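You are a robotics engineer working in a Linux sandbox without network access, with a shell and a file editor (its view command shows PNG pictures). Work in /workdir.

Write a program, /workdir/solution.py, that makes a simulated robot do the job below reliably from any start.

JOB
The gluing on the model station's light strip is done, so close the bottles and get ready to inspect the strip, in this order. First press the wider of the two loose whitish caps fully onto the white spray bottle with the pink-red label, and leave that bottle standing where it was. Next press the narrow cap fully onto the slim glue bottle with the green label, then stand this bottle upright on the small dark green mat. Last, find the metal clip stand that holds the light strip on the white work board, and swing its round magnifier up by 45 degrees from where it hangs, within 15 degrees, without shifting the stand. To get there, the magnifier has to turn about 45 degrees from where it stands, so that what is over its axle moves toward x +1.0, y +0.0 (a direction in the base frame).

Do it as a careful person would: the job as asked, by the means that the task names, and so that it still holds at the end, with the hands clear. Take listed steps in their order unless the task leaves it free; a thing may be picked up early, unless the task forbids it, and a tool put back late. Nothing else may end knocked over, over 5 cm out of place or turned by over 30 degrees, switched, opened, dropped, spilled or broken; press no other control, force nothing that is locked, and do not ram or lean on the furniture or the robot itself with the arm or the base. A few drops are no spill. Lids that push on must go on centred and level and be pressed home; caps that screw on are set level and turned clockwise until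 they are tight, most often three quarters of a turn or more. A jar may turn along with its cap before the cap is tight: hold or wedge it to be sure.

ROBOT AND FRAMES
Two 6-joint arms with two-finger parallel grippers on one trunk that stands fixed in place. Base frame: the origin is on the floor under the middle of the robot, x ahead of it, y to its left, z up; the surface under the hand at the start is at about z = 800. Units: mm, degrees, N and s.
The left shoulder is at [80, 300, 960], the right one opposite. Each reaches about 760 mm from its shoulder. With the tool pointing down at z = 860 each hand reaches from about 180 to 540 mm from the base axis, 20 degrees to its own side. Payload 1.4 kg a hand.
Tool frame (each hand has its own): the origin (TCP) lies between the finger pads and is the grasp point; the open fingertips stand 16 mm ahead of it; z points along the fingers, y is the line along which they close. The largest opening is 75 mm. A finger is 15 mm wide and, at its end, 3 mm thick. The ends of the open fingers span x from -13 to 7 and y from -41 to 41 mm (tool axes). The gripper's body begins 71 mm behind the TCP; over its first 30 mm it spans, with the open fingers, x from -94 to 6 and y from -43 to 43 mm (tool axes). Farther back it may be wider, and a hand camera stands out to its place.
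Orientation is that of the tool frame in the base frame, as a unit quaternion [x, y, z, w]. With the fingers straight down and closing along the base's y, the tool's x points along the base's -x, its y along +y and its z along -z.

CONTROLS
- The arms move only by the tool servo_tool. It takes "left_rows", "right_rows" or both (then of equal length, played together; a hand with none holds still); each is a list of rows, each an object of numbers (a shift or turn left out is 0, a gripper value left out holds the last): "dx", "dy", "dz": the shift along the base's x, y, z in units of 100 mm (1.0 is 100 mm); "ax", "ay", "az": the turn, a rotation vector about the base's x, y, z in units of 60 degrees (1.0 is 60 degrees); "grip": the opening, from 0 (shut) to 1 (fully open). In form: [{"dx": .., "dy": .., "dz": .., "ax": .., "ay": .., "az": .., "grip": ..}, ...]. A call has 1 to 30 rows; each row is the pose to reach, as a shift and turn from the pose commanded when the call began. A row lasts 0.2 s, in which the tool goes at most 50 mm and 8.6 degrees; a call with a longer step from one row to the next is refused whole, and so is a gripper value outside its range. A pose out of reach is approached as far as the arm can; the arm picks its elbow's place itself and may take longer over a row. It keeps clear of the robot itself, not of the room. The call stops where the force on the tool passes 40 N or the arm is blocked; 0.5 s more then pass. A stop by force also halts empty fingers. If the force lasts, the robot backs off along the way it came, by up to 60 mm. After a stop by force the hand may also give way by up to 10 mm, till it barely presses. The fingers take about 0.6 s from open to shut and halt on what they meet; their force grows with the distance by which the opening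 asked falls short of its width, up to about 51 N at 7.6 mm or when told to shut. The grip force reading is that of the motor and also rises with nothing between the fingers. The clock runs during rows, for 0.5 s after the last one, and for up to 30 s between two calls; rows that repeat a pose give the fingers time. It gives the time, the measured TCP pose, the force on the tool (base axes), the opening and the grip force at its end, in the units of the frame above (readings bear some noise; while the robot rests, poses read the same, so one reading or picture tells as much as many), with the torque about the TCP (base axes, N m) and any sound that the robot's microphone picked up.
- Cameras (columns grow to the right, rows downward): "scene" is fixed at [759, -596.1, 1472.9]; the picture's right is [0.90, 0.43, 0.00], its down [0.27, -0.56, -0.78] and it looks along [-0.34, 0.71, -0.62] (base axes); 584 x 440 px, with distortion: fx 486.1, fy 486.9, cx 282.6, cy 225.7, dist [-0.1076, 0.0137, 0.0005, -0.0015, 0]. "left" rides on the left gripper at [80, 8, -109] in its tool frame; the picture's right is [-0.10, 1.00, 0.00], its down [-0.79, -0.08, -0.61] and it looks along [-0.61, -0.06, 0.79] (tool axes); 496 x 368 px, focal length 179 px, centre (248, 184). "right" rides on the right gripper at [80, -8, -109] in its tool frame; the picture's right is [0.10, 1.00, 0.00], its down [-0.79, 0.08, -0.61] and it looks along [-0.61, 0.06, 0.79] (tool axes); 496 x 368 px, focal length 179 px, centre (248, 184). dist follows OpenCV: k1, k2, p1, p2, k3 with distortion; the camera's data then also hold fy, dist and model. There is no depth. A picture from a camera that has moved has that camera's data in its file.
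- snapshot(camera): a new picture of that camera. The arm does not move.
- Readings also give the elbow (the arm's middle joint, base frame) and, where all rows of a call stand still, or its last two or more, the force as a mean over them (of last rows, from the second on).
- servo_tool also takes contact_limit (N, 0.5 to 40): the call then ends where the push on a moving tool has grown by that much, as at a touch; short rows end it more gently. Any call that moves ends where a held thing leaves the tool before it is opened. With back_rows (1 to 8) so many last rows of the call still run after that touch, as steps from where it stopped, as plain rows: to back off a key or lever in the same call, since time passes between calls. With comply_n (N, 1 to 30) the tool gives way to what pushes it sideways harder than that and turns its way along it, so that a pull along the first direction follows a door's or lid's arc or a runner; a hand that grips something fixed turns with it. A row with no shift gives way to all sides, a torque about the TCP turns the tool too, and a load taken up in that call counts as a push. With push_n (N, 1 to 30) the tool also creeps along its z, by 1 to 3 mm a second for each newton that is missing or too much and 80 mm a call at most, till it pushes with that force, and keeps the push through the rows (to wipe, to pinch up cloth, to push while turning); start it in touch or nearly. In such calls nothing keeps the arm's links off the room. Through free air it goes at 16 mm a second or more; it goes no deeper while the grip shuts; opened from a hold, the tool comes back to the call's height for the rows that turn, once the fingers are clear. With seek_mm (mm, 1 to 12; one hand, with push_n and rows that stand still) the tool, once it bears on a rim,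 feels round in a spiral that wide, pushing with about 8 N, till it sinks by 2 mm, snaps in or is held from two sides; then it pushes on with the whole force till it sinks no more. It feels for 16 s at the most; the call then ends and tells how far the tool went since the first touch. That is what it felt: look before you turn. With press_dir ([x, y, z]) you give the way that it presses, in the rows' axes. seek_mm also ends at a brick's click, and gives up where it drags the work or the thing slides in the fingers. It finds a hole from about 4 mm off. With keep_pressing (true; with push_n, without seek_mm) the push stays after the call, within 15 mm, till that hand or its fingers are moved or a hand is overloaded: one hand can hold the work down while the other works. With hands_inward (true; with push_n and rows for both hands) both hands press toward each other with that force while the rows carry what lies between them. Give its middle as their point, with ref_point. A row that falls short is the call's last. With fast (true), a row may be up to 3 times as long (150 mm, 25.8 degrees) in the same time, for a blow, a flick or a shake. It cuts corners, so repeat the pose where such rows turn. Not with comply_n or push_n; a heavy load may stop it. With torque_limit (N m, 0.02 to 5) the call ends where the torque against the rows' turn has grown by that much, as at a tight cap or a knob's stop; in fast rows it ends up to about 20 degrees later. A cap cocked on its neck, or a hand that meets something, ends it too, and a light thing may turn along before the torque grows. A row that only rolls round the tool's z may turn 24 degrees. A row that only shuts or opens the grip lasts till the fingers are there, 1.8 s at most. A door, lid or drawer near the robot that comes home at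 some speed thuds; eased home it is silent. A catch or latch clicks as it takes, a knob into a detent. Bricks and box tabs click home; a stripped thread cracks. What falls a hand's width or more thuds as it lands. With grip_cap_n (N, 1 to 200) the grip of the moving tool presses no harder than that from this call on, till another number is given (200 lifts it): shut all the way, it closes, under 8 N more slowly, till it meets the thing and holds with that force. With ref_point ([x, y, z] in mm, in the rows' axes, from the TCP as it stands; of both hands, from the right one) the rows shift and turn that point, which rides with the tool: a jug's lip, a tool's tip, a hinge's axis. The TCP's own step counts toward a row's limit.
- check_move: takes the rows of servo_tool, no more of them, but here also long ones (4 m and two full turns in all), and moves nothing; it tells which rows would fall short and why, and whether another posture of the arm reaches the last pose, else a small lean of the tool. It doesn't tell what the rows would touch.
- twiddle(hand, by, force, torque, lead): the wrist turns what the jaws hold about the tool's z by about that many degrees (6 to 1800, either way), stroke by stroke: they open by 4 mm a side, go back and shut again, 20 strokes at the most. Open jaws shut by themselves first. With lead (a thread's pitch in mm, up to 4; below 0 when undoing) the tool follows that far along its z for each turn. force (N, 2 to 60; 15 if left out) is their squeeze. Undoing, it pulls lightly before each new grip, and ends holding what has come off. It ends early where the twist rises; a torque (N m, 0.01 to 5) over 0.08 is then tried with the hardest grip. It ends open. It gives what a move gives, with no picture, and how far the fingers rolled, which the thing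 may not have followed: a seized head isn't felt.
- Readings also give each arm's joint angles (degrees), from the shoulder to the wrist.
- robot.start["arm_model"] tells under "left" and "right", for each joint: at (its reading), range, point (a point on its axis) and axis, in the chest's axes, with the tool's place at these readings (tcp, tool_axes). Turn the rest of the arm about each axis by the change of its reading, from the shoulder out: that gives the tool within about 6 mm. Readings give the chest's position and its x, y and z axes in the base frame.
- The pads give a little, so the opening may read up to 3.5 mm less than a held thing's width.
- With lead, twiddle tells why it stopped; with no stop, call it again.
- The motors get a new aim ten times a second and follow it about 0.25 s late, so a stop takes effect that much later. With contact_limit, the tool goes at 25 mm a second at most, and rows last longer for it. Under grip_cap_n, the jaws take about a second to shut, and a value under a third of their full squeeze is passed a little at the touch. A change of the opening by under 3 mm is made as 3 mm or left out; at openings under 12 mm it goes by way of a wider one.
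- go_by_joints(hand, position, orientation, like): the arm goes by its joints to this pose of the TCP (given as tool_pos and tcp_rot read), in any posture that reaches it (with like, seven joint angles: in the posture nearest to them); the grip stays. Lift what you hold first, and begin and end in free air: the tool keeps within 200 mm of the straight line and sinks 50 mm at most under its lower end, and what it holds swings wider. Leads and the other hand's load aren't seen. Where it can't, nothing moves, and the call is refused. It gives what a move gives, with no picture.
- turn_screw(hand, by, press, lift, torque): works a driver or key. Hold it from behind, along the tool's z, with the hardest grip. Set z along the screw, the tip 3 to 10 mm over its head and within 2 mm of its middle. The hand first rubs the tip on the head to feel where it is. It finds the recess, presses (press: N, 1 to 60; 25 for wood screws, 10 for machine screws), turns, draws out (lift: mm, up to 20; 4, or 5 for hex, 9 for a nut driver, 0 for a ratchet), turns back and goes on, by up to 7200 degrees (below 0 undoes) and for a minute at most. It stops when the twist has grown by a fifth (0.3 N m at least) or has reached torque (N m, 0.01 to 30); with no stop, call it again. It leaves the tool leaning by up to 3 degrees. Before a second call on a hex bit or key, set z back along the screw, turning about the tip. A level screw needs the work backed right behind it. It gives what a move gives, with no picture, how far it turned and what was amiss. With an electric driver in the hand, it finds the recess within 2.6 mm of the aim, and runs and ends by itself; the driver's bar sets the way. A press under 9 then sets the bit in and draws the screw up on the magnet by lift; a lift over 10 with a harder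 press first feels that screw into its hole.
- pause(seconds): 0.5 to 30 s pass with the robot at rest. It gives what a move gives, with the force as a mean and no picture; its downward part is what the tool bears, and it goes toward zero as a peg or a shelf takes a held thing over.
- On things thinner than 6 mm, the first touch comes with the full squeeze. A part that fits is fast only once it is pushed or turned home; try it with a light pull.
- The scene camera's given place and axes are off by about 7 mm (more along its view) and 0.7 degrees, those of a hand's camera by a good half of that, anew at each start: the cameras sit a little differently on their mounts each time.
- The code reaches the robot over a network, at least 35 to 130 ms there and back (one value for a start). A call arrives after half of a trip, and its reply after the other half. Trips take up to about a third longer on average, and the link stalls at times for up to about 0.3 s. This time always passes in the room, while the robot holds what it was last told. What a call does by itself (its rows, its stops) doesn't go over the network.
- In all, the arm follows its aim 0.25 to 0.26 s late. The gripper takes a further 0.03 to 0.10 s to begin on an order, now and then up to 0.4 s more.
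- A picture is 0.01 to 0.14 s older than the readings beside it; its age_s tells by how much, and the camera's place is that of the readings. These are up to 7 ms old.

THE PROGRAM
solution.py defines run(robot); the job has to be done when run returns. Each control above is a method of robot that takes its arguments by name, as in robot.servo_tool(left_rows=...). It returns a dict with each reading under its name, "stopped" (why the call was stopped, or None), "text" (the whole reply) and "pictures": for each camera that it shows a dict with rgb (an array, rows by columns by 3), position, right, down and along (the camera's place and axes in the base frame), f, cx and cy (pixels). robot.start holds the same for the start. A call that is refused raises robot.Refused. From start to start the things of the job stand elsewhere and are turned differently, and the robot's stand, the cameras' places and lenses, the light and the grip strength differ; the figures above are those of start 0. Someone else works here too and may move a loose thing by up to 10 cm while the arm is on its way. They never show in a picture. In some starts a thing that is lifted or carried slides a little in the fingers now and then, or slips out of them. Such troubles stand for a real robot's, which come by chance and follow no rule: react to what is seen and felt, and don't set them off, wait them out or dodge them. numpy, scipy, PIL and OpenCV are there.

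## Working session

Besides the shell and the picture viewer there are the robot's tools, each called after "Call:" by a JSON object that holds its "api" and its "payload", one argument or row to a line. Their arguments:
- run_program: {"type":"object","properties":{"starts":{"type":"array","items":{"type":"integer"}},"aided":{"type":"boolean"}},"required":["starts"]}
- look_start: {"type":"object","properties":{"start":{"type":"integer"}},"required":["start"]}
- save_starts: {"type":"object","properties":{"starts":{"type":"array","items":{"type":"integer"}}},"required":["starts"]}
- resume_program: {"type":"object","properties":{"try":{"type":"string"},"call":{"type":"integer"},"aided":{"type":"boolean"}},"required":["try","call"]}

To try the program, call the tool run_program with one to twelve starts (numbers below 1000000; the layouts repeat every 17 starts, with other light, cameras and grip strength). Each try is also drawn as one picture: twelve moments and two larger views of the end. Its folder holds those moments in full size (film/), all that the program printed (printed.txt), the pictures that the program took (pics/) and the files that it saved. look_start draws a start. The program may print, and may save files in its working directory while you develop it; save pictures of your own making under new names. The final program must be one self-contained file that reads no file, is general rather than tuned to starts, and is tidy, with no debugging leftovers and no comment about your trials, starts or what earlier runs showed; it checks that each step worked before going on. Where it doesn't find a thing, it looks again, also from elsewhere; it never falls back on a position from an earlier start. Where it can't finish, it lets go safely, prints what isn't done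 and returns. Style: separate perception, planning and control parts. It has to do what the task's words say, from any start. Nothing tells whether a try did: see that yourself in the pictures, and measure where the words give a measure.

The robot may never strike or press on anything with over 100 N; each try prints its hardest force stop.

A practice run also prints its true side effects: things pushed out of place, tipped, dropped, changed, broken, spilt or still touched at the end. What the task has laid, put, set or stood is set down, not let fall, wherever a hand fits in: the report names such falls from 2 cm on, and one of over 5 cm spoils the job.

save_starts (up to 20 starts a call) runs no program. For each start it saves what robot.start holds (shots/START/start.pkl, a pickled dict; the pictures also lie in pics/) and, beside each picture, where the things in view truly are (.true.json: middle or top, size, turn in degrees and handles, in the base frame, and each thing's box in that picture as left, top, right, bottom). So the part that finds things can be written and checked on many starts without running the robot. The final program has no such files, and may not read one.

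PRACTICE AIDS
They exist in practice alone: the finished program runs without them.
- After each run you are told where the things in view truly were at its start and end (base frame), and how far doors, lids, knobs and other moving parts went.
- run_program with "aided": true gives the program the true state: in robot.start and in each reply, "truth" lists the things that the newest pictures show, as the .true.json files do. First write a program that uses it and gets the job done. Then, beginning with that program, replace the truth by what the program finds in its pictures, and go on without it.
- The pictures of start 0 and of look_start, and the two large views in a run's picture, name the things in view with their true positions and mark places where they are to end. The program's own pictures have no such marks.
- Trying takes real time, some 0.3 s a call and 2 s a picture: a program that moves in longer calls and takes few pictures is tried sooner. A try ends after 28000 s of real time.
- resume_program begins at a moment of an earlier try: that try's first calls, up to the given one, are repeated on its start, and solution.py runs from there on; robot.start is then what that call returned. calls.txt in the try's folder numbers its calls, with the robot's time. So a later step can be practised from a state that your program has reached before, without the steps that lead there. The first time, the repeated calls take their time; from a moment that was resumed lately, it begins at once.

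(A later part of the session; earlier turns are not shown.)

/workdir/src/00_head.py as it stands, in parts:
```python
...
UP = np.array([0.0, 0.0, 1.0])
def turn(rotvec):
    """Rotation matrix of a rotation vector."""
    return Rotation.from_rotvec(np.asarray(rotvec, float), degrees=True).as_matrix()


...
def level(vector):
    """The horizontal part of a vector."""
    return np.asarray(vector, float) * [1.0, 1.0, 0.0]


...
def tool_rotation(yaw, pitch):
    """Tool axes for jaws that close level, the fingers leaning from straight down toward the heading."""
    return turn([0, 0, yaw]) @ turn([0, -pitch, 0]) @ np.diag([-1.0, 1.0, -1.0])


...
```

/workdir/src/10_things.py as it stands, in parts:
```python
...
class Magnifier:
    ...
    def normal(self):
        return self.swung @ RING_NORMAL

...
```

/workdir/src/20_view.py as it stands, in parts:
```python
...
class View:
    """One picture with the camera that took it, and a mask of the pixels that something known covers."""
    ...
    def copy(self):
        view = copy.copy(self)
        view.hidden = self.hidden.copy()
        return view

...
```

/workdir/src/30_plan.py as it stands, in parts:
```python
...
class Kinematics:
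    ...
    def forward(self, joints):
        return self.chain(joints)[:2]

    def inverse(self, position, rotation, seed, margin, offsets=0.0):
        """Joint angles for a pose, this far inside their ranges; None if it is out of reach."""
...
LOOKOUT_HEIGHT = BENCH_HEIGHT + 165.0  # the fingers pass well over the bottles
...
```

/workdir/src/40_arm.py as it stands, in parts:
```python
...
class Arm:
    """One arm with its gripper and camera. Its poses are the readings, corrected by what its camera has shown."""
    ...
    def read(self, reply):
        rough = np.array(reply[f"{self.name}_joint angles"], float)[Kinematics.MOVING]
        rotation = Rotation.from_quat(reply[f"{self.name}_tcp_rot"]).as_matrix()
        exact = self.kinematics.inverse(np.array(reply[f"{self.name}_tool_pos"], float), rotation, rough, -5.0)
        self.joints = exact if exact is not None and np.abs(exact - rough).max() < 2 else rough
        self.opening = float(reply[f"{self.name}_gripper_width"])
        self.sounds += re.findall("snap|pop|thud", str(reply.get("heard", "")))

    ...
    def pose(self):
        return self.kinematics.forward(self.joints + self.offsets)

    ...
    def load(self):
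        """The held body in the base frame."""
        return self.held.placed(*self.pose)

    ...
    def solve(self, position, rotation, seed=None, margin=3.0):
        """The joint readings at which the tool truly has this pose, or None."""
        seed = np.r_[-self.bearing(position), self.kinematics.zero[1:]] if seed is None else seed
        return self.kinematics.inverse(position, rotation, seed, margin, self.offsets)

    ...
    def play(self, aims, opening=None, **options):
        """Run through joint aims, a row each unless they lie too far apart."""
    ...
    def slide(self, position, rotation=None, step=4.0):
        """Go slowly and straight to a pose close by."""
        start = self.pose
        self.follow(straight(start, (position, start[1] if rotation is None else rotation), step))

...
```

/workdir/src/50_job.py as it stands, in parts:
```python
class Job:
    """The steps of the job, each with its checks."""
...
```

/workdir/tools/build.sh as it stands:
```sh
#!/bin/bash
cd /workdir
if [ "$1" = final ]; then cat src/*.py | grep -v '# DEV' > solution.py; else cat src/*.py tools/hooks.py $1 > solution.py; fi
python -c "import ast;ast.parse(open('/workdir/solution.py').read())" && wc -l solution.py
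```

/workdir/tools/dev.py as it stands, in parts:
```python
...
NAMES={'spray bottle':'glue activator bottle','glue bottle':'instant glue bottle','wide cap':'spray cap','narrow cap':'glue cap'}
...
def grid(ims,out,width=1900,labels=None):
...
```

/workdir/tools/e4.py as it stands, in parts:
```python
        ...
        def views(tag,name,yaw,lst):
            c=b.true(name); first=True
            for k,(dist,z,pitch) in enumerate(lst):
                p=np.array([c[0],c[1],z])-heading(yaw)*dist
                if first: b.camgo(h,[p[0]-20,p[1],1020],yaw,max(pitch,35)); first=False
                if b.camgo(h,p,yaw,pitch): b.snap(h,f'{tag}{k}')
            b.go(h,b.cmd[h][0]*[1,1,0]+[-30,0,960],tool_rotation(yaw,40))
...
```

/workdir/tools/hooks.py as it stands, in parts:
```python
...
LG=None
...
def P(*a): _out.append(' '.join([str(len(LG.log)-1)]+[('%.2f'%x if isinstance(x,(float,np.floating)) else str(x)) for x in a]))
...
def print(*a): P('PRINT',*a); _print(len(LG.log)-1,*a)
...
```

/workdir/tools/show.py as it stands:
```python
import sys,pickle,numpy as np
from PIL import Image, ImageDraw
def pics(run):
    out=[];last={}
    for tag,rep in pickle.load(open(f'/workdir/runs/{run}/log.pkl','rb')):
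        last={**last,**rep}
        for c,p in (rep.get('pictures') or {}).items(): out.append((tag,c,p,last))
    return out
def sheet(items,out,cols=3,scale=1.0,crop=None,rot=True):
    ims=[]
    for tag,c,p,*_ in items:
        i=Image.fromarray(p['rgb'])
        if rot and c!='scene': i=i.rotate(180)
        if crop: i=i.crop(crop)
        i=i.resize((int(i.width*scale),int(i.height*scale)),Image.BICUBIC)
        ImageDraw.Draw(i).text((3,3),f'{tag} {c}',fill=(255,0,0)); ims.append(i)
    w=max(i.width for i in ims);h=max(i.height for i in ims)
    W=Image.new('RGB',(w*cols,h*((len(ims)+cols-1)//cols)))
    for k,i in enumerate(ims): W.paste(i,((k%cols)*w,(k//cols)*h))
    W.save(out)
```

```bash
cd /workdir/tools && cat > fr.py <<'E'
from dev import *
def joint_log(run):
    L=pickle.load(open(f'/workdir/runs/{run}/log.pkl','rb')); A=pickle.load(open(f'/workdir/runs/{run}/args.pkl','rb'))
    class R: start=L[0][1]
    arms={h:Arm(R,h) for h in('left','right')}; out={h:[] for h in arms}
    for (tag,rep),arg in zip(L[1:],A[1:]):
        if arg[0]!='servo_tool': continue
        h='left' if 'left_rows' in arg[1] else 'right'; a=arms[h]; r=arg[1][h+'_rows'][-1]
        p,Rm=a.kinematics.forward(a.aim); q0=a.joints; aim0=a.aim
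        a.aim=a.kinematics.inverse(p+100*np.array([r['dx'],r['dy'],r['dz']]),turn(60*np.array([r['ax'],r['ay'],r['az']]))@Rm,a.aim,-5)
        a.read(rep); out[h].append((tag,a.aim-aim0,a.joints-q0,a.aim-a.joints,a.joints,len(arg[1][h+'_rows'])))
        if rep['stopped']: a.aim=a.joints
    return out
if __name__=='__main__':
    o=joint_log(sys.argv[1]); np.set_printoptions(formatter={'float':lambda x:'%6.2f'%x})
    for t,da,dq,lag,q,n in o[sys.argv[2]]: print('%-28s'%t[:28],n,'daim',da,'dq',dq,'lag',lag)
E
python fr.py 012_start0 right
```

```text
2 slide                      5 daim [ -0.44 -13.67  -2.33   4.53  -0.84  -0.54] dq [ -0.22 -13.10  -1.60   3.80  -0.54  -0.22] lag [ -0.22  -0.57  -0.73   0.73  -0.30  -0.32]
4 find_station/survey/rest/g 7 daim [-21.41 -23.16  18.01  -4.84  -0.56  -1.30] dq [-21.19 -23.63  17.19  -4.42  -0.41  -0.95] lag [ -0.44  -0.11   0.09   0.32  -0.45  -0.66]
9 find_station/survey/open_t 2 daim [  0.00   0.00   0.00   0.00   0.00   0.00] dq [  0.00   0.00   0.00   0.00   0.00   0.00] lag [ -0.44  -0.11   0.09   0.32  -0.45  -0.66]
10 find_station/survey/go/tr 10 daim [ 41.94   7.10  -4.12  -2.99   0.53   1.45] dq [ 41.17   6.66  -3.70  -2.37   0.25   0.84] lag [  0.33   0.33  -0.34  -0.29  -0.17  -0.06]
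13 find_station/survey/rest/ 10 daim [-41.94  -6.00   3.03   4.08  -0.53  -1.45] dq [-41.31  -5.97   3.16   3.64  -0.31  -1.38] lag [ -0.30   0.30  -0.48   0.16  -0.39  -0.12]
17 close/look_over/go/travel 15 daim [ 61.04  17.39  -6.76 -21.74   0.64   1.76] dq [ 60.27  17.35  -6.88 -21.25   0.49   1.74] lag [  0.47   0.34  -0.35  -0.33  -0.24  -0.11]
19 close/look_over/go/travel 7 daim [-16.77   8.17  -9.96   4.06   0.97   0.38] dq [-16.15   7.40  -9.06   3.04   0.53   0.03] lag [ -0.15   1.10  -1.25   0.69   0.20   0.24]
21 close/pick/open_to        2 daim [  0.00   0.00   0.00   0.00   0.00   0.00] dq [  0.00   0.26  -0.34   0.33   0.16   0.34] lag [ -0.15   0.84  -0.91   0.36   0.05  -0.09]
22 close/pick/go/travel      7 daim [  0.42  18.39   0.50 -18.31  -0.73  -0.59] dq [  0.15  18.31   0.31 -17.49  -0.60  -0.71] lag [  0.12   0.93  -0.72  -0.46  -0.08   0.03]
24 close/pick/slide          6 daim [  0.64   2.80  -0.01  -2.78   0.92   1.15] dq [  0.39   2.81  -0.22  -3.09   0.24   0.66] lag [  0.36   0.91  -0.51  -0.15   0.60   0.52]
26 close/pick/slide          4 daim [  0.10   1.22   1.90  -2.02   0.05   0.09] dq [  0.34   1.06   1.76  -2.37   0.46   0.39] lag [  0.13   1.07  -0.37   0.20   0.20   0.22]
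28 close/pick/slide          1 daim [ -0.39   0.04  -1.17   1.12  -0.60  -0.52] dq [ -0.16   0.53  -1.09   1.23  -0.18   0.03] lag [ -0.11   0.58  -0.45   0.10  -0.22  -0.33]
30 close/pick/slide          1 daim [ -0.02   0.20  -0.28  -1.02   0.23  -0.16] dq [ -0.09   0.42  -0.63  -0.73  -0.01  -0.26] lag [ -0.03   0.37  -0.10  -0.20   0.02  -0.23]
32 clear_hands/rest/go/trave 17 daim [-45.03 -49.31  15.78  43.54  -1.24  -2.32] dq [-44.95 -48.50  16.65  42.33  -1.01  -2.15] lag [ -0.11  -0.44  -0.96   1.01  -0.22  -0.41]
37 survey/open_to            2 daim [  0.00   0.00   0.00   0.00   0.00   0.00] dq [  0.04   0.01  -0.26   0.22   0.11  -0.09] lag [ -0.15  -0.45  -0.71   0.79  -0.32  -0.32]
38 survey/go/travel          12 daim [ 28.39  23.11 -18.70  -7.51 -17.65 -33.17] dq [ 27.88  22.23 -18.85  -6.91 -17.68 -33.37] lag [  0.35   0.42  -0.56   0.19  -0.29  -0.12]
41 survey/rest/go/travel     13 daim [-28.39 -23.11  19.81   7.74  19.10  35.47] dq [-28.01 -22.86  19.39   7.49  18.46  34.88] lag [ -0.02   0.17  -0.14   0.44   0.34   0.47]
42 close/look_over/go/travel 16 daim [ 61.73  22.20 -12.23 -21.07   0.04   1.16] dq [ 61.58  21.83 -12.12 -19.80   0.93   1.96] lag [  0.13   0.54  -0.25  -0.83  -0.55  -0.33]
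44 close/look_over/go/travel 7 daim [-16.38   7.84 -10.05   2.95   1.24   1.41] dq [-16.16   7.68  -9.62   1.97   0.33   0.84] lag [ -0.08   0.69  -0.68   0.15   0.36   0.24]
46 close/pick/open_to        2 daim [  0.00   0.00   0.00   0.00   0.00   0.00] dq [ -0.03   0.20  -0.02  -0.07  -0.04  -0.02] lag [ -0.05   0.50  -0.66   0.22   0.40   0.26]
47 close/pick/go/travel      7 daim [ -0.61  15.29   4.55 -20.68  -0.91  -1.03] dq [ -0.60  15.31   4.62 -20.31  -0.34  -0.66] lag [ -0.06   0.48  -0.73  -0.15  -0.17  -0.10]
49 close/pick/slide          5 daim [  0.60   2.55   0.18  -2.73   0.70   0.77] dq [  0.25   2.58  -0.62  -2.11  -0.00   0.11] lag [  0.29   0.45   0.07  -0.77   0.53   0.56]
51 close/pick/slide          4 daim [  0.29   1.38   1.84  -2.12   0.15   0.25] dq [  0.03   0.96   1.87  -2.81   0.07   0.27] lag [  0.55   0.87   0.04  -0.08   0.61   0.54]
53 close/pick/slide          1 daim [  0.04  -0.06  -1.09   1.14   0.02   0.03] dq [  0.11   0.29  -0.50   0.70   0.04   0.01] lag [  0.48   0.52  -0.55   0.37   0.59   0.57]
55 close/pick/slide          1 daim [ -0.01  -0.01  -0.02  -1.09  -0.01  -0.01] dq [  0.22   0.01  -0.40  -0.66   0.23   0.23] lag [  0.25   0.50  -0.17  -0.06   0.35   0.33]
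57 clear_hands/rest/go/trave 17 daim [-45.66 -49.19  15.73  43.50  -1.50  -2.81] dq [-45.33 -48.67  16.63  42.75  -0.73  -2.25] lag [ -0.08  -0.03  -1.07   0.68  -0.42  -0.23]
62 survey/open_to            2 daim [  0.00   0.00   0.00   0.00   0.00   0.00] dq [  0.07   0.12  -0.33   0.22   0.00  -0.06] lag [ -0.16  -0.15  -0.74   0.46  -0.42  -0.17]
63 survey/go/travel          12 daim [ 56.90  12.63  -9.27   7.76   1.44   6.31] dq [ 56.83  12.06  -9.53   8.00   1.35   6.39] lag [ -0.09   0.41  -0.47   0.23  -0.33  -0.25]
66 survey/rest/go/travel     12 daim [-56.90 -11.53   9.27  -8.86  -1.42  -6.28] dq [-56.53 -11.01   9.03  -8.36  -1.00  -6.15] lag [ -0.45  -0.10  -0.23  -0.27  -0.75  -0.38]
67 close/look_over/go/travel 16 daim [ 61.91  20.53 -10.44 -20.09   0.64   1.76] dq [ 61.27  20.16 -10.31 -19.95   0.14   1.66] lag [  0.19   0.26  -0.36  -0.42  -0.24  -0.28]
69 close/look_over/go/travel 7 daim [-16.70   8.65 -11.07   3.51   0.64   0.26] dq [-16.44   8.43 -11.07   2.83   0.32  -0.18] lag [ -0.07   0.48  -0.36   0.26   0.08   0.15]
71 close/pick/open_to        2 daim [  0.00   0.00   0.00   0.00   0.00   0.00] dq [  0.00   0.41  -0.73   0.45   0.09  -0.02] lag [ -0.07   0.07   0.37  -0.19  -0.01   0.17]
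72 close/pick/go/travel      7 daim [ -0.38  15.59   4.53 -20.73  -0.65  -0.59] dq [ -0.33  15.19   5.08 -20.35  -0.45  -0.11] lag [ -0.12   0.47  -0.18  -0.58  -0.20  -0.31]
74 close/pick/slide          5 daim [  0.52   2.15   1.36  -2.70   0.66   0.64] dq [  0.34   2.02   0.75  -2.85   0.23   0.05] lag [  0.06   0.59   0.43  -0.43   0.23   0.28]
76 close/pick/slide          3 daim [  0.30   1.21   0.81  -2.03   0.15   0.32] dq [  0.01   1.19   1.16  -2.27  -0.08   0.26] lag [  0.35   0.62   0.09  -0.19   0.45   0.34]
78 close/pick/slide          1 daim [  0.07   0.12  -1.19   1.07   0.03   0.06] dq [  0.23   0.25  -0.58   0.47   0.08   0.23] lag [  0.19   0.49  -0.52   0.41   0.40   0.17]
80 close/pick/shut           2 daim [  0.00   0.00   0.00   0.00   0.00   0.00] dq [  0.14   0.16  -0.61   0.28   0.35   0.17] lag [  0.05   0.32   0.09   0.13   0.05   0.00]
81 close/pick/slide          5 daim [ -0.00  -2.80  -2.36   4.06   0.00  -0.00] dq [ -0.17  -1.42  -1.83   3.73  -0.04  -0.02] lag [  0.22  -1.05  -0.44   0.46   0.09   0.02]
83 close/fit_cap/look_over/g 15 daim [ 14.65 -24.36   6.99  18.47  -0.24  -0.42] dq [ 14.82 -24.93   6.70  18.19  -0.41  -0.65] lag [  0.05  -0.48  -0.15   0.74   0.26   0.25]
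```

```bash
cd /workdir && cat > tools/e9.py <<'E'
def _do(self):
    for a in self.arms:
        a.slide(level(a.pose[0]) + LOOKOUT_HEIGHT * UP, tool_rotation(0, 10), step=20.0)
    np.set_printoptions(formatter={'float':lambda x:'%6.2f'%x})
    rng=np.random.default_rng(1)
    for a in self.arms:
        R=tool_rotation(0,30); p=np.array([500,300*a.side,950.])
        def show(t): P('X',t,'lag',a.aim-a.joints,'tcp',a.pose[0]-p)
        for d in ([0,0,30],[-30,0,0],[0,20,-20]):
            a.slide(p+d,R,step=20); a.slide(p,R); show('slid')
            for n in (1,2,2,5,10,10): a.play([a.aim]*n); show(f'still{n}')
            a.read(LG.pause(seconds=2)); show('pause')
            a.play([a.aim]*2,opening=rng.uniform(30,70)); show('grip')
        for d in ([0,0,30],[-30,0,0],[0,20,-20]):
            a.slide(p+d,R,step=20); g=a.solve(p,R); a.play(list(np.linspace(a.aim,g,8)[1:])); show('nolead')
            for n in (1,2,2,5,10,10): a.play([a.aim]*n); show(f'still{n}')
Job.do=_do
E
tools/build.sh tools/e9.py
```

```text
1507 solution.py
```

Call:
{"api": "run_program", "payload": {
  "starts": [0],
  "aided": true
}}

```text
start 0: the program ran to its end; ended at 180 s after 110 calls; force stops 0; side effects: none; picture: runs/013_start0/film.png
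truly, at the start (base frame, mm): glue activator bottle middle [414.0, -14.0, 852.0], turned -167.0 degrees; instant glue bottle middle [475.0, 125.0, 847.0], turned 54.0 degrees; small craft mat middle [654.0, -22.0, 803.0], turned -90.0 degrees; magnifier middle [669.0, 135.0, 856.0], turned to -0.2 degrees (shut -5.0, open 95.0); glue cap middle [490.0, 230.0, 811.0], turned -90.0 degrees; spray cap middle [500.0, -110.0, 814.0], turned -90.0 degrees; activator spray button middle [414.0, -14.0, 915.0], slid to -0.0 (shut 0.0, open 5.0); notched model roof middle [670.0, 400.0, 810.0], turned -84.0 degrees; spare-clamp wing nut middle [739.0, 219.0, 863.0], turned to -0.0 degrees (shut -180.0, open 90.0); model entrance steps middle [630.0, 560.0, 806.0], turned -86.0 degrees; magnifier wing nut middle [725.0, 131.0, 886.0], turned to 0.0 degrees (shut -180.0, open 90.0); model wall panel middle [510.0, -650.0, 801.0], turned -90.0 degrees; stand cross bar middle [750.0, 147.0, 876.0], turned to -0.0 degrees (shut -60.0, open 60.0); helping-hands stand middle [750.0, 136.0, 851.0], turned -91.0 degrees; green circuit board middle [725.0, 502.0, 801.0], turned -98.0 degrees; pliers handle middle [744.0, -114.0, 828.0], turned to 34.0 degrees (shut 0.0, open 50.0)
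truly, at the end (base frame, mm): glue activator bottle middle [414.0, -14.0, 852.0], turned -167.0 degrees; instant glue bottle middle [475.0, 125.0, 847.0], turned 54.0 degrees; small craft mat middle [654.0, -22.0, 803.0], turned -90.0 degrees; magnifier middle [669.0, 135.0, 856.0], turned to -0.2 degrees (shut -5.0, open 95.0); glue cap middle [490.0, 230.0, 811.0], turned -90.0 degrees; spray cap middle [500.0, -110.0, 814.0], turned -90.0 degrees; notched model roof middle [670.0, 400.0, 810.0], turned -84.0 degrees; spare-clamp wing nut middle [739.0, 219.0, 863.0], turned to -0.0 degrees (shut -180.0, open 90.0); magnifier wing nut middle [725.0, 131.0, 886.0], turned to 0.0 degrees (shut -180.0, open 90.0); activator spray button middle [414.0, -14.0, 915.0], slid to -0.0 (shut 0.0, open 5.0); stand cross bar middle [750.0, 147.0, 876.0], turned to -0.0 degrees (shut -60.0, open 60.0); helping-hands stand middle [750.0, 136.0, 851.0], turned -91.0 degrees; model entrance steps middle [630.0, 560.0, 806.0], turned -86.0 degrees; pliers handle middle [744.0, -114.0, 828.0], turned to 34.0 degrees (shut 0.0, open 50.0); green circuit board middle [725.0, 502.0, 801.0], turned -98.0 degrees; clip arm middle [764.0, 76.0, 921.0], turned to -0.0 degrees (shut -60.0, open 60.0)
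truly, parts that move: magnifier turns from -5 (shut) to 95 (open) degrees: -0.2 at the start, -0.2 to -0.2 on the way, -0.2 at the end; activator spray button slides from 0 (shut) to 5 (open) mm: -0 at the start, -0 to -0 on the way, -0 at the end; spare-clamp wing nut turns from -180 (shut) to 90 (open) degrees: -0 at the start, -0 to -0 on the way, -0 at the end; magnifier wing nut turns from -180 (shut) to 90 (open) degrees: 0 at the start, 0 to 0 on the way, 0 at the end; stand cross bar turns from -60 (shut) to 60 (open) degrees: -0 at the start, -0 to -0 on the way, -0 at the end; pliers handle turns from 0 (shut) to 50 (open) degrees: 34 at the start, 34 to 34 on the way, 34 at the end; clip wing nut turns from -180 (shut) to 90 (open) degrees: 0 at the start, 0 to 0 on the way, 0 at the end; clip arm turns from -60 (shut) to 60 (open) degrees: -0 at the start, -0 to -0 on the way, -0 at the end
```

```bash
cd /workdir && grep ' X ' runs/013_start0/trace.txt | cut -c1-120 | head -48;  grep ' X ' runs/013_start0/trace.txt | cut -c1-120 | sed -n 49,66p
```

```text
4 X slid lag [  0.02   0.87  -0.11   0.06   0.13   0.28] tcp [ -0.50  -0.90  -0.60]
5 X still1 lag [  0.02   0.87  -0.13   0.08   0.13   0.28] tcp [ -0.50  -0.90  -0.70]
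6 X still2 lag [  0.02   0.87  -0.13   0.08   0.13   0.28] tcp [ -0.50  -0.90  -0.70]
7 X still2 lag [  0.02   0.87  -0.13   0.08   0.13   0.28] tcp [ -0.50  -0.90  -0.70]
8 X still5 lag [  0.02   0.87  -0.13   0.08   0.13   0.28] tcp [ -0.50  -0.90  -0.70]
9 X still10 lag [  0.02   0.87  -0.13   0.08   0.13   0.28] tcp [ -0.50  -0.90  -0.70]
10 X still10 lag [  0.02   0.87  -0.13   0.08   0.13   0.28] tcp [ -0.50  -0.90  -0.70]
11 X pause lag [  0.02   0.87  -0.13   0.08   0.13   0.28] tcp [ -0.50  -0.90  -0.70]
12 X grip lag [  0.08   0.72   0.07  -0.11   0.13   0.22] tcp [ -0.40  -0.50  -0.90]
14 X slid lag [  0.06   0.60  -0.51   0.25   0.15   0.32] tcp [ -1.00  -0.60   0.20]
15 X still1 lag [  0.06   0.62  -0.54   0.26   0.15   0.32] tcp [ -1.10  -0.60   0.20]
16 X still2 lag [  0.06   0.62  -0.54   0.26   0.15   0.32] tcp [ -1.10  -0.60   0.20]
17 X still2 lag [  0.06   0.62  -0.54   0.26   0.15   0.32] tcp [ -1.10  -0.60   0.20]
18 X still5 lag [  0.06   0.62  -0.54   0.26   0.15   0.32] tcp [ -1.10  -0.60   0.20]
19 X still10 lag [  0.06   0.60  -0.51   0.25   0.15   0.32] tcp [ -1.00  -0.60   0.20]
20 X still10 lag [  0.06   0.60  -0.51   0.25   0.15   0.32] tcp [ -1.00  -0.60   0.20]
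21 X pause lag [  0.06   0.61  -0.49   0.23   0.15   0.32] tcp [ -1.00  -0.60   0.30]
22 X grip lag [  0.12   0.65  -0.53   0.22   0.18   0.37] tcp [ -1.20  -0.20   0.40]
24 X slid lag [ -0.08  -0.84  -0.09  -0.08   0.11   0.31] tcp [ -0.50  -1.60  -0.30]
25 X still1 lag [ -0.08  -0.83  -0.05  -0.13   0.11   0.31] tcp [ -0.50  -1.60  -0.10]
26 X still2 lag [ -0.08  -0.83  -0.05  -0.13   0.11   0.31] tcp [ -0.50  -1.60  -0.10]
27 X still2 lag [ -0.08  -0.83  -0.05  -0.13   0.11   0.31] tcp [ -0.50  -1.60  -0.10]
28 X still5 lag [ -0.08  -0.83  -0.05  -0.13   0.11   0.31] tcp [ -0.50  -1.60  -0.10]
29 X still10 lag [ -0.08  -0.83  -0.05  -0.13   0.11   0.31] tcp [ -0.50  -1.60  -0.10]
30 X still10 lag [ -0.08  -0.83  -0.05  -0.13   0.11   0.31] tcp [ -0.50  -1.60  -0.10]
31 X pause lag [ -0.08  -0.83  -0.05  -0.13   0.11   0.31] tcp [ -0.50  -1.60  -0.10]
32 X grip lag [ -0.10  -0.58  -0.31   0.13   0.07   0.18] tcp [ -0.60  -1.70   0.60]
34 X nolead lag [ -0.01   0.08   0.39  -0.31   0.11  -0.04] tcp [  0.50  -0.40   2.40]
35 X still1 lag [ -0.01   0.08   0.39  -0.31   0.11  -0.04] tcp [  0.50  -0.40   2.40]
36 X still2 lag [ -0.01   0.08   0.39  -0.31   0.11  -0.04] tcp [  0.50  -0.40   2.40]
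37 X still2 lag [ -0.01   0.08   0.39  -0.31   0.11  -0.04] tcp [  0.50  -0.40   2.40]
38 X still5 lag [ -0.01   0.08   0.39  -0.31   0.11  -0.04] tcp [  0.50  -0.40   2.40]
39 X still10 lag [ -0.01   0.08   0.39  -0.31   0.11  -0.04] tcp [  0.50  -0.40   2.40]
40 X still10 lag [ -0.01   0.08   0.39  -0.31   0.11  -0.04] tcp [  0.50  -0.40   2.40]
42 X nolead lag [ -0.18   0.76  -0.88   0.61  -0.17  -0.02] tcp [ -1.40  -0.90   1.30]
43 X still1 lag [ -0.18   0.76  -0.88   0.61  -0.17  -0.02] tcp [ -1.40  -0.90   1.30]
44 X still2 lag [ -0.18   0.76  -0.88   0.61  -0.17  -0.02] tcp [ -1.40  -0.90   1.30]
45 X still2 lag [ -0.18   0.76  -0.88   0.61  -0.17  -0.02] tcp [ -1.40  -0.90   1.30]
46 X still5 lag [ -0.18   0.76  -0.88   0.61  -0.17  -0.02] tcp [ -1.40  -0.90   1.30]
47 X still10 lag [ -0.18   0.76  -0.88   0.61  -0.17  -0.02] tcp [ -1.40  -0.90   1.30]
48 X still10 lag [ -0.18   0.76  -0.88   0.61  -0.17  -0.02] tcp [ -1.40  -0.90   1.30]
50 X nolead lag [  0.22  -0.62  -0.37   0.30   0.28   0.39] tcp [ -0.60   1.20  -6.20]
51 X still1 lag [  0.22  -0.61  -0.35   0.28   0.28   0.39] tcp [ -0.60   1.20  -6.10]
52 X still2 lag [  0.22  -0.61  -0.35   0.28   0.28   0.39] tcp [ -0.60   1.20  -6.10]
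53 X still2 lag [  0.22  -0.61  -0.35   0.28   0.28   0.39] tcp [ -0.60   1.20  -6.10]
54 X still5 lag [  0.22  -0.61  -0.35   0.28   0.28   0.39] tcp [ -0.60   1.20  -6.10]
55 X still10 lag [  0.22  -0.61  -0.35   0.28   0.28   0.39] tcp [ -0.60   1.20  -6.10]
56 X still10 lag [  0.22  -0.61  -0.35   0.28   0.28   0.39] tcp [ -0.60   1.20  -6.10]
58 X slid lag [  0.29   0.81  -0.39   0.40   0.46   0.27] tcp [ -0.40  -0.30  -2.20]
59 X still1 lag [  0.29   0.81  -0.39   0.40   0.46   0.27] tcp [ -0.40  -0.30  -2.20]
60 X still2 lag [  0.29   0.81  -0.39   0.40   0.46   0.27] tcp [ -0.40  -0.30  -2.20]
61 X still2 lag [  0.29   0.81  -0.39   0.40   0.46   0.27] tcp [ -0.40  -0.30  -2.20]
62 X still5 lag [  0.29   0.81  -0.39   0.40   0.46   0.27] tcp [ -0.40  -0.30  -2.20]
63 X still10 lag [  0.29   0.81  -0.39   0.40   0.46   0.27] tcp [ -0.40  -0.30  -2.20]
64 X still10 lag [  0.29   0.81  -0.39   0.40   0.46   0.27] tcp [ -0.40  -0.30  -2.20]
65 X pause lag [  0.29   0.81  -0.39   0.40   0.46   0.27] tcp [ -0.40  -0.30  -2.20]
66 X grip lag [  0.25   0.81  -0.39   0.40   0.44   0.23] tcp [ -0.40  -0.00  -2.20]
68 X slid lag [  0.13   0.97  -1.41   1.26   0.29   0.35] tcp [ -1.00   0.40  -0.90]
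69 X still1 lag [  0.14   0.98  -1.40   1.24   0.27   0.25] tcp [ -1.00   0.30  -0.80]
70 X still2 lag [  0.14   0.98  -1.40   1.24   0.27   0.25] tcp [ -1.00   0.30  -0.80]
71 X still2 lag [  0.14   0.98  -1.40   1.24   0.27   0.25] tcp [ -1.00   0.30  -0.80]
72 X still5 lag [  0.14   0.98  -1.40   1.24   0.27   0.25] tcp [ -1.00   0.30  -0.80]
73 X still10 lag [  0.14   0.98  -1.40   1.24   0.27   0.25] tcp [ -1.00   0.30  -0.80]
74 X still10 lag [  0.14   0.98  -1.40   1.24   0.27   0.25] tcp [ -1.00   0.30  -0.80]
75 X pause lag [  0.14   0.98  -1.40   1.24   0.27   0.25] tcp [ -1.00   0.30  -0.80]
76 X grip lag [  0.13   0.85  -1.27   1.10   0.29   0.35] tcp [ -1.00   0.40  -1.20]
```

```bash
cd /workdir && cat > tools/e9.py <<'E'
def _do(self):
    for a in self.arms:
        a.slide(level(a.pose[0]) + LOOKOUT_HEIGHT * UP, tool_rotation(0, 10), step=20.0)
    np.set_printoptions(formatter={'float':lambda x:'%5.1f'%x})
    rng=np.random.default_rng(1); FULL=Arm.FRICTION_LAG.copy(); res=[]
    for a in self.arms:
      for k in range(16):
        R=tool_rotation(0,30); p=np.array([rng.uniform(420,540),330*a.side,rng.uniform(905,940)])
        mode=k%4
        a.FRICTION_LAG=FULL if mode!=1 else np.array([0.2,0.45,0.3,0.2,0.15,0.15])
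        a.slide(p+[rng.uniform(-15,15),rng.uniform(-15,15),25],R,step=20); 
        if mode==3: a.FRICTION_LAG=np.array([0.1,0.45,0.1,0.1,0.0,0.0])
        a.slide(p,R); E=[a.pose[0]-p]
        for i in range(4):
            if i==2: p=p+rng.normal(0,1.5,3)-[0,0,4]
            if mode in(1,3): a.slide(p,R,step=1.0)
            else:
                e=p-a.pose[0]; pa,Ra=a.kinematics.forward(a.aim); g=a.kinematics.inverse(pa+e*(1 if mode==0 else 0.7),Ra,a.aim,0.5)
                a.play(list(np.linspace(a.aim,g,4)[1:]))
            E.append(a.pose[0]-p)
        P('X',a.name,mode,*E); res.append((mode,E))
    for m in range(4):
        E=np.array([e for k,e in res if k==m]); print(m,'rms',np.sqrt((E**2).mean(0)).round(1).tolist())
Job.do=_do
E
tools/build.sh tools/e9.py
```

```text
1514 solution.py
```

Call:
{"api": "run_program", "payload": {
  "starts": [3]
}}

```text
start 3: the program ran to its end; ended at 265 s after 194 calls; force stops 0; side effects: none; picture: runs/014_start3/film.png
truly, at the start (base frame, mm): glue activator bottle middle [384.0, -147.0, 852.0], turned -154.0 degrees; instant glue bottle middle [574.0, 111.0, 847.0], turned 36.0 degrees; small craft mat middle [654.0, -122.0, 803.0], turned -90.0 degrees; magnifier middle [669.0, 35.0, 856.0], turned to -0.2 degrees (shut -5.0, open 95.0); spray cap middle [500.0, -210.0, 814.0], turned -90.0 degrees; activator spray button middle [384.0, -147.0, 915.0], slid to -0.0 (shut 0.0, open 5.0); glue cap middle [490.0, 130.0, 811.0], turned -90.0 degrees; notched model roof middle [670.0, 300.0, 810.0], turned -84.0 degrees; pliers handle middle [744.0, -214.0, 828.0], turned to 34.0 degrees (shut 0.0, open 50.0); spare clamp pin middle [729.0, 119.0, 851.0], turned to -0.0 degrees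 (shut -50.0, open 50.0); spare-clamp wing nut middle [739.0, 119.0, 863.0], turned to -0.0 degrees (shut -180.0, open 90.0); long-nose pliers middle [782.0, -221.0, 828.0], turned 63.0 degrees; yellow strip lead middle [765.0, -151.0, 881.0]; blue strip lead middle [754.0, -88.0, 846.0]; solder reel middle [801.0, 391.0, 815.0], turned -70.0 degrees; magnifier wing nut middle [725.0, 31.0, 886.0], turned to 0.0 degrees (shut -180.0, open 90.0)
truly, at the end (base frame, mm): glue activator bottle middle [384.0, -147.0, 852.0], turned -154.0 degrees; instant glue bottle middle [574.0, 111.0, 847.0], turned 36.0 degrees; small craft mat middle [654.0, -122.0, 803.0], turned -90.0 degrees; magnifier middle [669.0, 35.0, 856.0], turned to -0.2 degrees (shut -5.0, open 95.0); spray cap middle [500.0, -210.0, 814.0], turned -90.0 degrees; activator spray button middle [384.0, -147.0, 915.0], slid to -0.0 (shut 0.0, open 5.0); glue cap middle [490.0, 130.0, 811.0], turned -90.0 degrees; notched model roof middle [670.0, 300.0, 810.0], turned -84.0 degrees; pliers handle middle [744.0, -214.0, 828.0], turned to 34.0 degrees (shut 0.0, open 50.0); long-nose pliers middle [782.0, -221.0, 828.0], turned 63.0 degrees; yellow strip lead middle [765.0, -151.0, 881.0]; spare clamp pin middle [729.0, 119.0, 851.0], turned to -0.0 degrees (shut -50.0, open 50.0); spare-clamp wing nut middle [739.0, 119.0, 863.0], turned to -0.0 degrees (shut -180.0, open 90.0); blue strip lead middle [754.0, -88.0, 846.0]; glass work board middle [858.0, -267.0, 813.0], turned -91.0 degrees; clip wing nut middle [747.0, -13.0, 895.0], turned to 0.0 degrees (shut -180.0, open 90.0)
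truly, parts that move: magnifier turns from -5 (shut) to 95 (open) degrees: -0.2 at the start, -0.2 to -0.2 on the way, -0.2 at the end; activator spray button slides from 0 (shut) to 5 (open) mm: -0 at the start, -0 to -0 on the way, -0 at the end; pliers handle turns from 0 (shut) to 50 (open) degrees: 34 at the start, 34 to 34 on the way, 34 at the end; spare clamp pin turns from -50 (shut) to 50 (open) degrees: -0 at the start, -0 to -0 on the way, -0 at the end; spare-clamp wing nut turns from -180 (shut) to 90 (open) degrees: -0 at the start, -0 to -0 on the way, -0 at the end; magnifier wing nut turns from -180 (shut) to 90 (open) degrees: 0 at the start, 0 to 0 on the way, 0 at the end; stand cross bar turns from -60 (shut) to 60 (open) degrees: -0 at the start, -0 to -0 on the way, -0 at the end; bar wing nut turns from -180 (shut) to 90 (open) degrees: -0 at the start, -0 to -0 on the way, -0 at the end
194 0 rms [[0.8, 0.4, 1.5], [0.8, 0.4, 1.4], [0.7, 0.4, 1.2], [0.8, 0.4, 2.3], [0.9, 0.3, 1.9]]
194 1 rms [[1.0, 0.9, 1.5], [1.0, 0.5, 1.1], [1.3, 0.7, 1.6], [1.0, 0.5, 1.2], [0.8, 1.0, 1.1]]
194 2 rms [[1.0, 0.6, 1.4], [1.0, 0.4, 1.7], [1.0, 0.6, 2.0], [1.5, 0.8, 1.7], [1.0, 0.6, 1.9]]
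194 3 rms [[0.6, 0.5, 2.1], [0.5, 0.6, 1.7], [0.6, 0.4, 1.6], [0.9, 0.6, 1.7], [0.7, 0.5, 1.7]]
```

```bash
cd /workdir && grep ' X ' runs/014_start3/trace.txt | sort -k4,4 -s | cut -c1-140; cd tools;  python - <<'E'
from fr import *
np.set_printoptions(formatter={'float':lambda x:'%6.2f'%x})
for run in ('012_start0','014_start3'):
  o=joint_log(run)
  for h in o:
    dq=np.array([x[2] for x in o[h]]); lag=np.array([x[3] for x in o[h]]); out=[]
    for j in range(6):
        m=np.abs(dq[:,j])>0.7
        if m.sum()<4: out.append('--'); continue
        A=np.c_[np.ones(m.sum()),np.sign(dq[m,j])]; c=np.linalg.lstsq(A,lag[m,j],rcond=None)[0]; out.append('%5.2f %5.2f sd %.2f'%(*c,(lag[m,j]-A@c).std()))
    print(run,h,' | '.join(out))
E
```

```text
8 X left 0 [ -0.4   0.5  -0.6] [ -0.5   0.0  -0.8] [ -0.5  -0.9  -1.4] [ -1.2  -0.5   0.9] [ -0.5  -0.1  -2.3]
32 X left 0 [ -0.1   0.1  -0.4] [ -0.5   0.7  -1.1] [ -0.4   0.3  -1.0] [  1.4   0.3  -0.2] [ -0.5   0.7  -2.2]
56 X left 0 [ -0.7   0.2  -2.4] [ -0.7   0.1  -2.0] [ -0.4   0.1  -1.5] [  0.0  -0.1   1.9] [  0.3   0.0   1.9]
80 X left 0 [ -1.4  -0.1  -3.2] [ -1.1  -0.1  -2.7] [  1.0   0.3   1.0] [  1.3  -0.1   4.4] [  0.1  -0.2   0.8]
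104 X right 0 [ -0.5  -0.3   0.5] [  0.4   0.6  -0.0] [ -0.5   0.5  -0.9] [  0.6   0.9   2.6] [  0.3  -0.0  -0.1]
128 X right 0 [ -0.8  -0.3  -1.1] [ -0.9   0.5  -0.9] [ -0.9   0.2  -1.3] [ -0.3  -0.1   0.7] [  0.1  -0.1   0.5]
152 X right 0 [ -1.0   0.4  -1.0] [ -1.0   0.3  -1.0] [ -1.0  -0.1  -1.0] [ -0.4   0.3   2.8] [  2.4  -0.1   3.8]
176 X right 0 [ -0.3  -0.7   0.0] [ -0.6  -0.5  -0.5] [ -0.7  -0.3  -1.4] [  0.1  -0.3   2.1] [  0.6  -0.6   0.9]
14 X left 1 [ -1.1   0.1   1.4] [ -1.2   0.3   0.9] [ -1.2   0.3   0.9] [ -0.8  -0.5   0.2] [ -1.2   1.2  -0.5]
38 X left 1 [  0.0  -0.2   1.0] [ -0.4   0.3   0.2] [  0.7   0.3   0.8] [ -1.2  -0.1  -0.3] [ -0.7  -0.9  -0.8]
62 X left 1 [ -0.6  -0.2   0.7] [ -0.1  -0.1   0.2] [ -0.9  -0.0  -2.2] [  0.2   0.3   0.5] [  0.2   1.2   0.7]
86 X left 1 [ -1.1   0.6   1.3] [ -0.4   0.8  -1.2] [ -0.3   0.4  -0.8] [  0.2  -0.4   1.3] [ -0.3   1.0   0.5]
110 X right 1 [ -1.3  -1.1  -1.3] [ -0.5   0.1  -1.5] [ -0.8  -1.2  -1.6] [  0.4   0.2  -1.5] [  0.2  -1.4  -0.7]
134 X right 1 [ -1.3  -1.3   1.7] [ -1.5   0.3   1.4] [  2.5  -1.1   2.9] [ -1.6  -0.7   0.6] [ -1.4   1.2  -0.0]
158 X right 1 [ -1.1  -0.5   1.5] [ -1.7  -0.8   0.2] [ -1.6   0.9   0.2] [ -1.2  -0.6   1.9] [  0.6   0.4   1.8]
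182 X right 1 [ -0.4   1.5   2.6] [ -0.8  -0.4   1.8] [ -1.0   0.6   1.2] [ -1.3  -0.9   2.0] [ -0.2   0.8   2.1]
20 X left 2 [ -0.3  -0.0  -1.5] [ -0.2   0.1  -1.7] [ -0.1   0.6  -1.8] [  0.2   0.9   1.0] [  0.2   0.6   1.0]
44 X left 2 [ -1.5   0.5  -1.7] [ -1.5   0.3  -1.7] [ -1.4   0.2  -1.6] [ -1.4   0.0   3.0] [ -0.1   0.2   3.4]
68 X left 2 [ -0.4  -0.1  -1.2] [ -0.4  -0.1  -1.3] [ -0.4   0.2  -0.9] [ -1.3   0.3   1.8] [  0.0   0.0   2.3]
92 X left 2 [ -0.9   0.2  -1.8] [ -0.9   0.1  -1.8] [ -0.9  -0.0  -1.7] [ -1.6   0.4   1.7] [ -1.3  -0.2   1.9]
116 X right 2 [ -1.1  -0.2  -1.1] [ -1.1  -0.3  -2.1] [ -1.0   0.4  -2.3] [ -0.0   1.0   0.5] [ -0.1   0.4   0.5]
140 X right 2 [ -1.0  -0.4  -0.3] [ -0.7  -0.0  -1.4] [ -0.6   1.4  -2.0] [ -2.1   1.4  -0.9] [ -2.2   1.2  -1.2]
164 X right 2 [ -1.3   0.8  -0.4] [ -1.5   0.8  -1.5] [ -1.6   0.1  -3.0] [ -2.9  -0.8  -0.5] [ -1.4  -0.4  -0.5]
188 X right 2 [ -0.9  -1.4  -2.1] [ -0.8  -0.7  -2.2] [ -0.9   0.0  -2.2] [  0.0   0.4   2.6] [  0.4   0.7   2.6]
26 X left 3 [ -0.9  -0.4   0.3] [ -0.9  -0.4   0.3] [ -0.7  -0.2   0.3] [ -0.8  -0.4  -0.1] [ -0.8  -0.4  -0.1]
50 X left 3 [ -0.7   0.2  -0.0] [ -0.7   0.1  -0.0] [ -1.3  -0.5  -0.9] [ -2.0   0.7   0.3] [ -1.6   0.3   0.4]
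74 X left 3 [ -0.9   1.2  -2.1] [ -0.6   0.1  -2.1] [ -0.6   0.3  -2.1] [  0.7  -0.5   2.6] [  0.1   1.0   0.8]
98 X left 3 [ -0.2  -0.1   1.2] [ -0.0  -0.3   0.3] [  0.2  -0.2   0.4] [  0.6  -0.3   1.4] [  0.6  -0.3   1.4]
122 X right 3 [ -0.5   0.2  -1.8] [ -0.3   0.3  -2.2] [  0.1   0.2  -2.3] [ -0.3   0.8  -1.2] [ -0.3   0.8  -1.2]
146 X right 3 [  0.0   0.3  -1.3] [  0.2   1.4  -1.4] [  0.3   0.1  -1.7] [ -0.4   0.9  -2.3] [ -0.6   0.2  -3.7]
170 X right 3 [  0.5  -0.1   4.1] [ -0.1  -0.1   2.7] [  0.2   0.8   2.7] [ -0.7  -0.2   1.6] [ -0.7  -0.2   1.3]
194 X right 3 [ -0.7  -0.3   2.9] [ -0.6  -0.6   1.9] [ -0.4   0.4  -0.6] [  0.2  -0.1   2.5] [ -0.1   0.0   2.0]
012_start0 left -0.02  0.30 sd 0.12 |  0.22  0.53 sd 0.23 | -0.14  0.46 sd 0.34 |  0.07  0.12 sd 0.36 | -0.17  0.16 sd 0.17 | -0.15  0.00 sd 0.19
012_start0 right  0.01  0.20 sd 0.17 |  0.18  0.43 sd 0.31 | -0.37  0.09 sd 0.38 |  0.10  0.36 sd 0.29 | -0.30  0.12 sd 0.29 | -0.16  0.11 sd 0.25
014_start3 left -0.05  0.23 sd 0.09 | -0.02  0.67 sd 0.25 | -0.02  0.52 sd 0.36 | -0.06  0.47 sd 0.30 | -0.16  0.40 sd 0.17 | -0.00  0.34 sd 0.12
014_start3 right  0.03  0.17 sd 0.11 |  0.01  0.61 sd 0.19 | -0.04  0.58 sd 0.30 | -0.23  0.39 sd 0.32 | -0.03  0.35 sd 0.14 |  0.06  0.26 sd 0.15
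```

```bash
cd /workdir/tools && cat >> dev.py <<'E'
class Run:
    """Replays the pictures of a logged run."""
    def __init__(s,run):
        d=glob.glob(f'/workdir/runs/{run}*')[0]; s.name=os.path.basename(d)
        s.log=pickle.load(open(d+'/log.pkl','rb')); s.views=pickle.load(open(d+'/views.pkl','rb'))
    def view(s,m):
        if isinstance(m,int): m=next(x for x in s.views if x['call']==m)
        v=View(s.log[m['call']][1]['pictures'][m['arm']]); v.position,v.rotation=m['position'],m['rotation']
        v.hidden=np.unpackbits(m['hidden'])[:v.hidden.size].reshape(v.hidden.shape); v.meta=m; return v
    def rgb(s,call):
        (c,p),=s.log[call][1]['pictures'].items(); return p['rgb'] if c=='scene' else np.ascontiguousarray(p['rgb'][::-1,::-1])
    def sheet(s,calls,out='/workdir/view/a.png',scale=1.0,width=1900):
        grid([cv2.resize(s.rgb(c),None,fx=scale,fy=scale,interpolation=cv2.INTER_CUBIC) for c in calls],out,width,[s.log[c][0][:60] for c in calls])
def tfoot(m,name):
    t=m['T'].get(NAMES[name]); return None if t is None else np.array([*t['centre'][:2],t['foot_top_z'][0]])
E
python - <<'E'
from dev import *
r=Run('012'); r.sheet([8,11,15,18,84,82],scale=1.25)
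E
```

```text
(no output)
```

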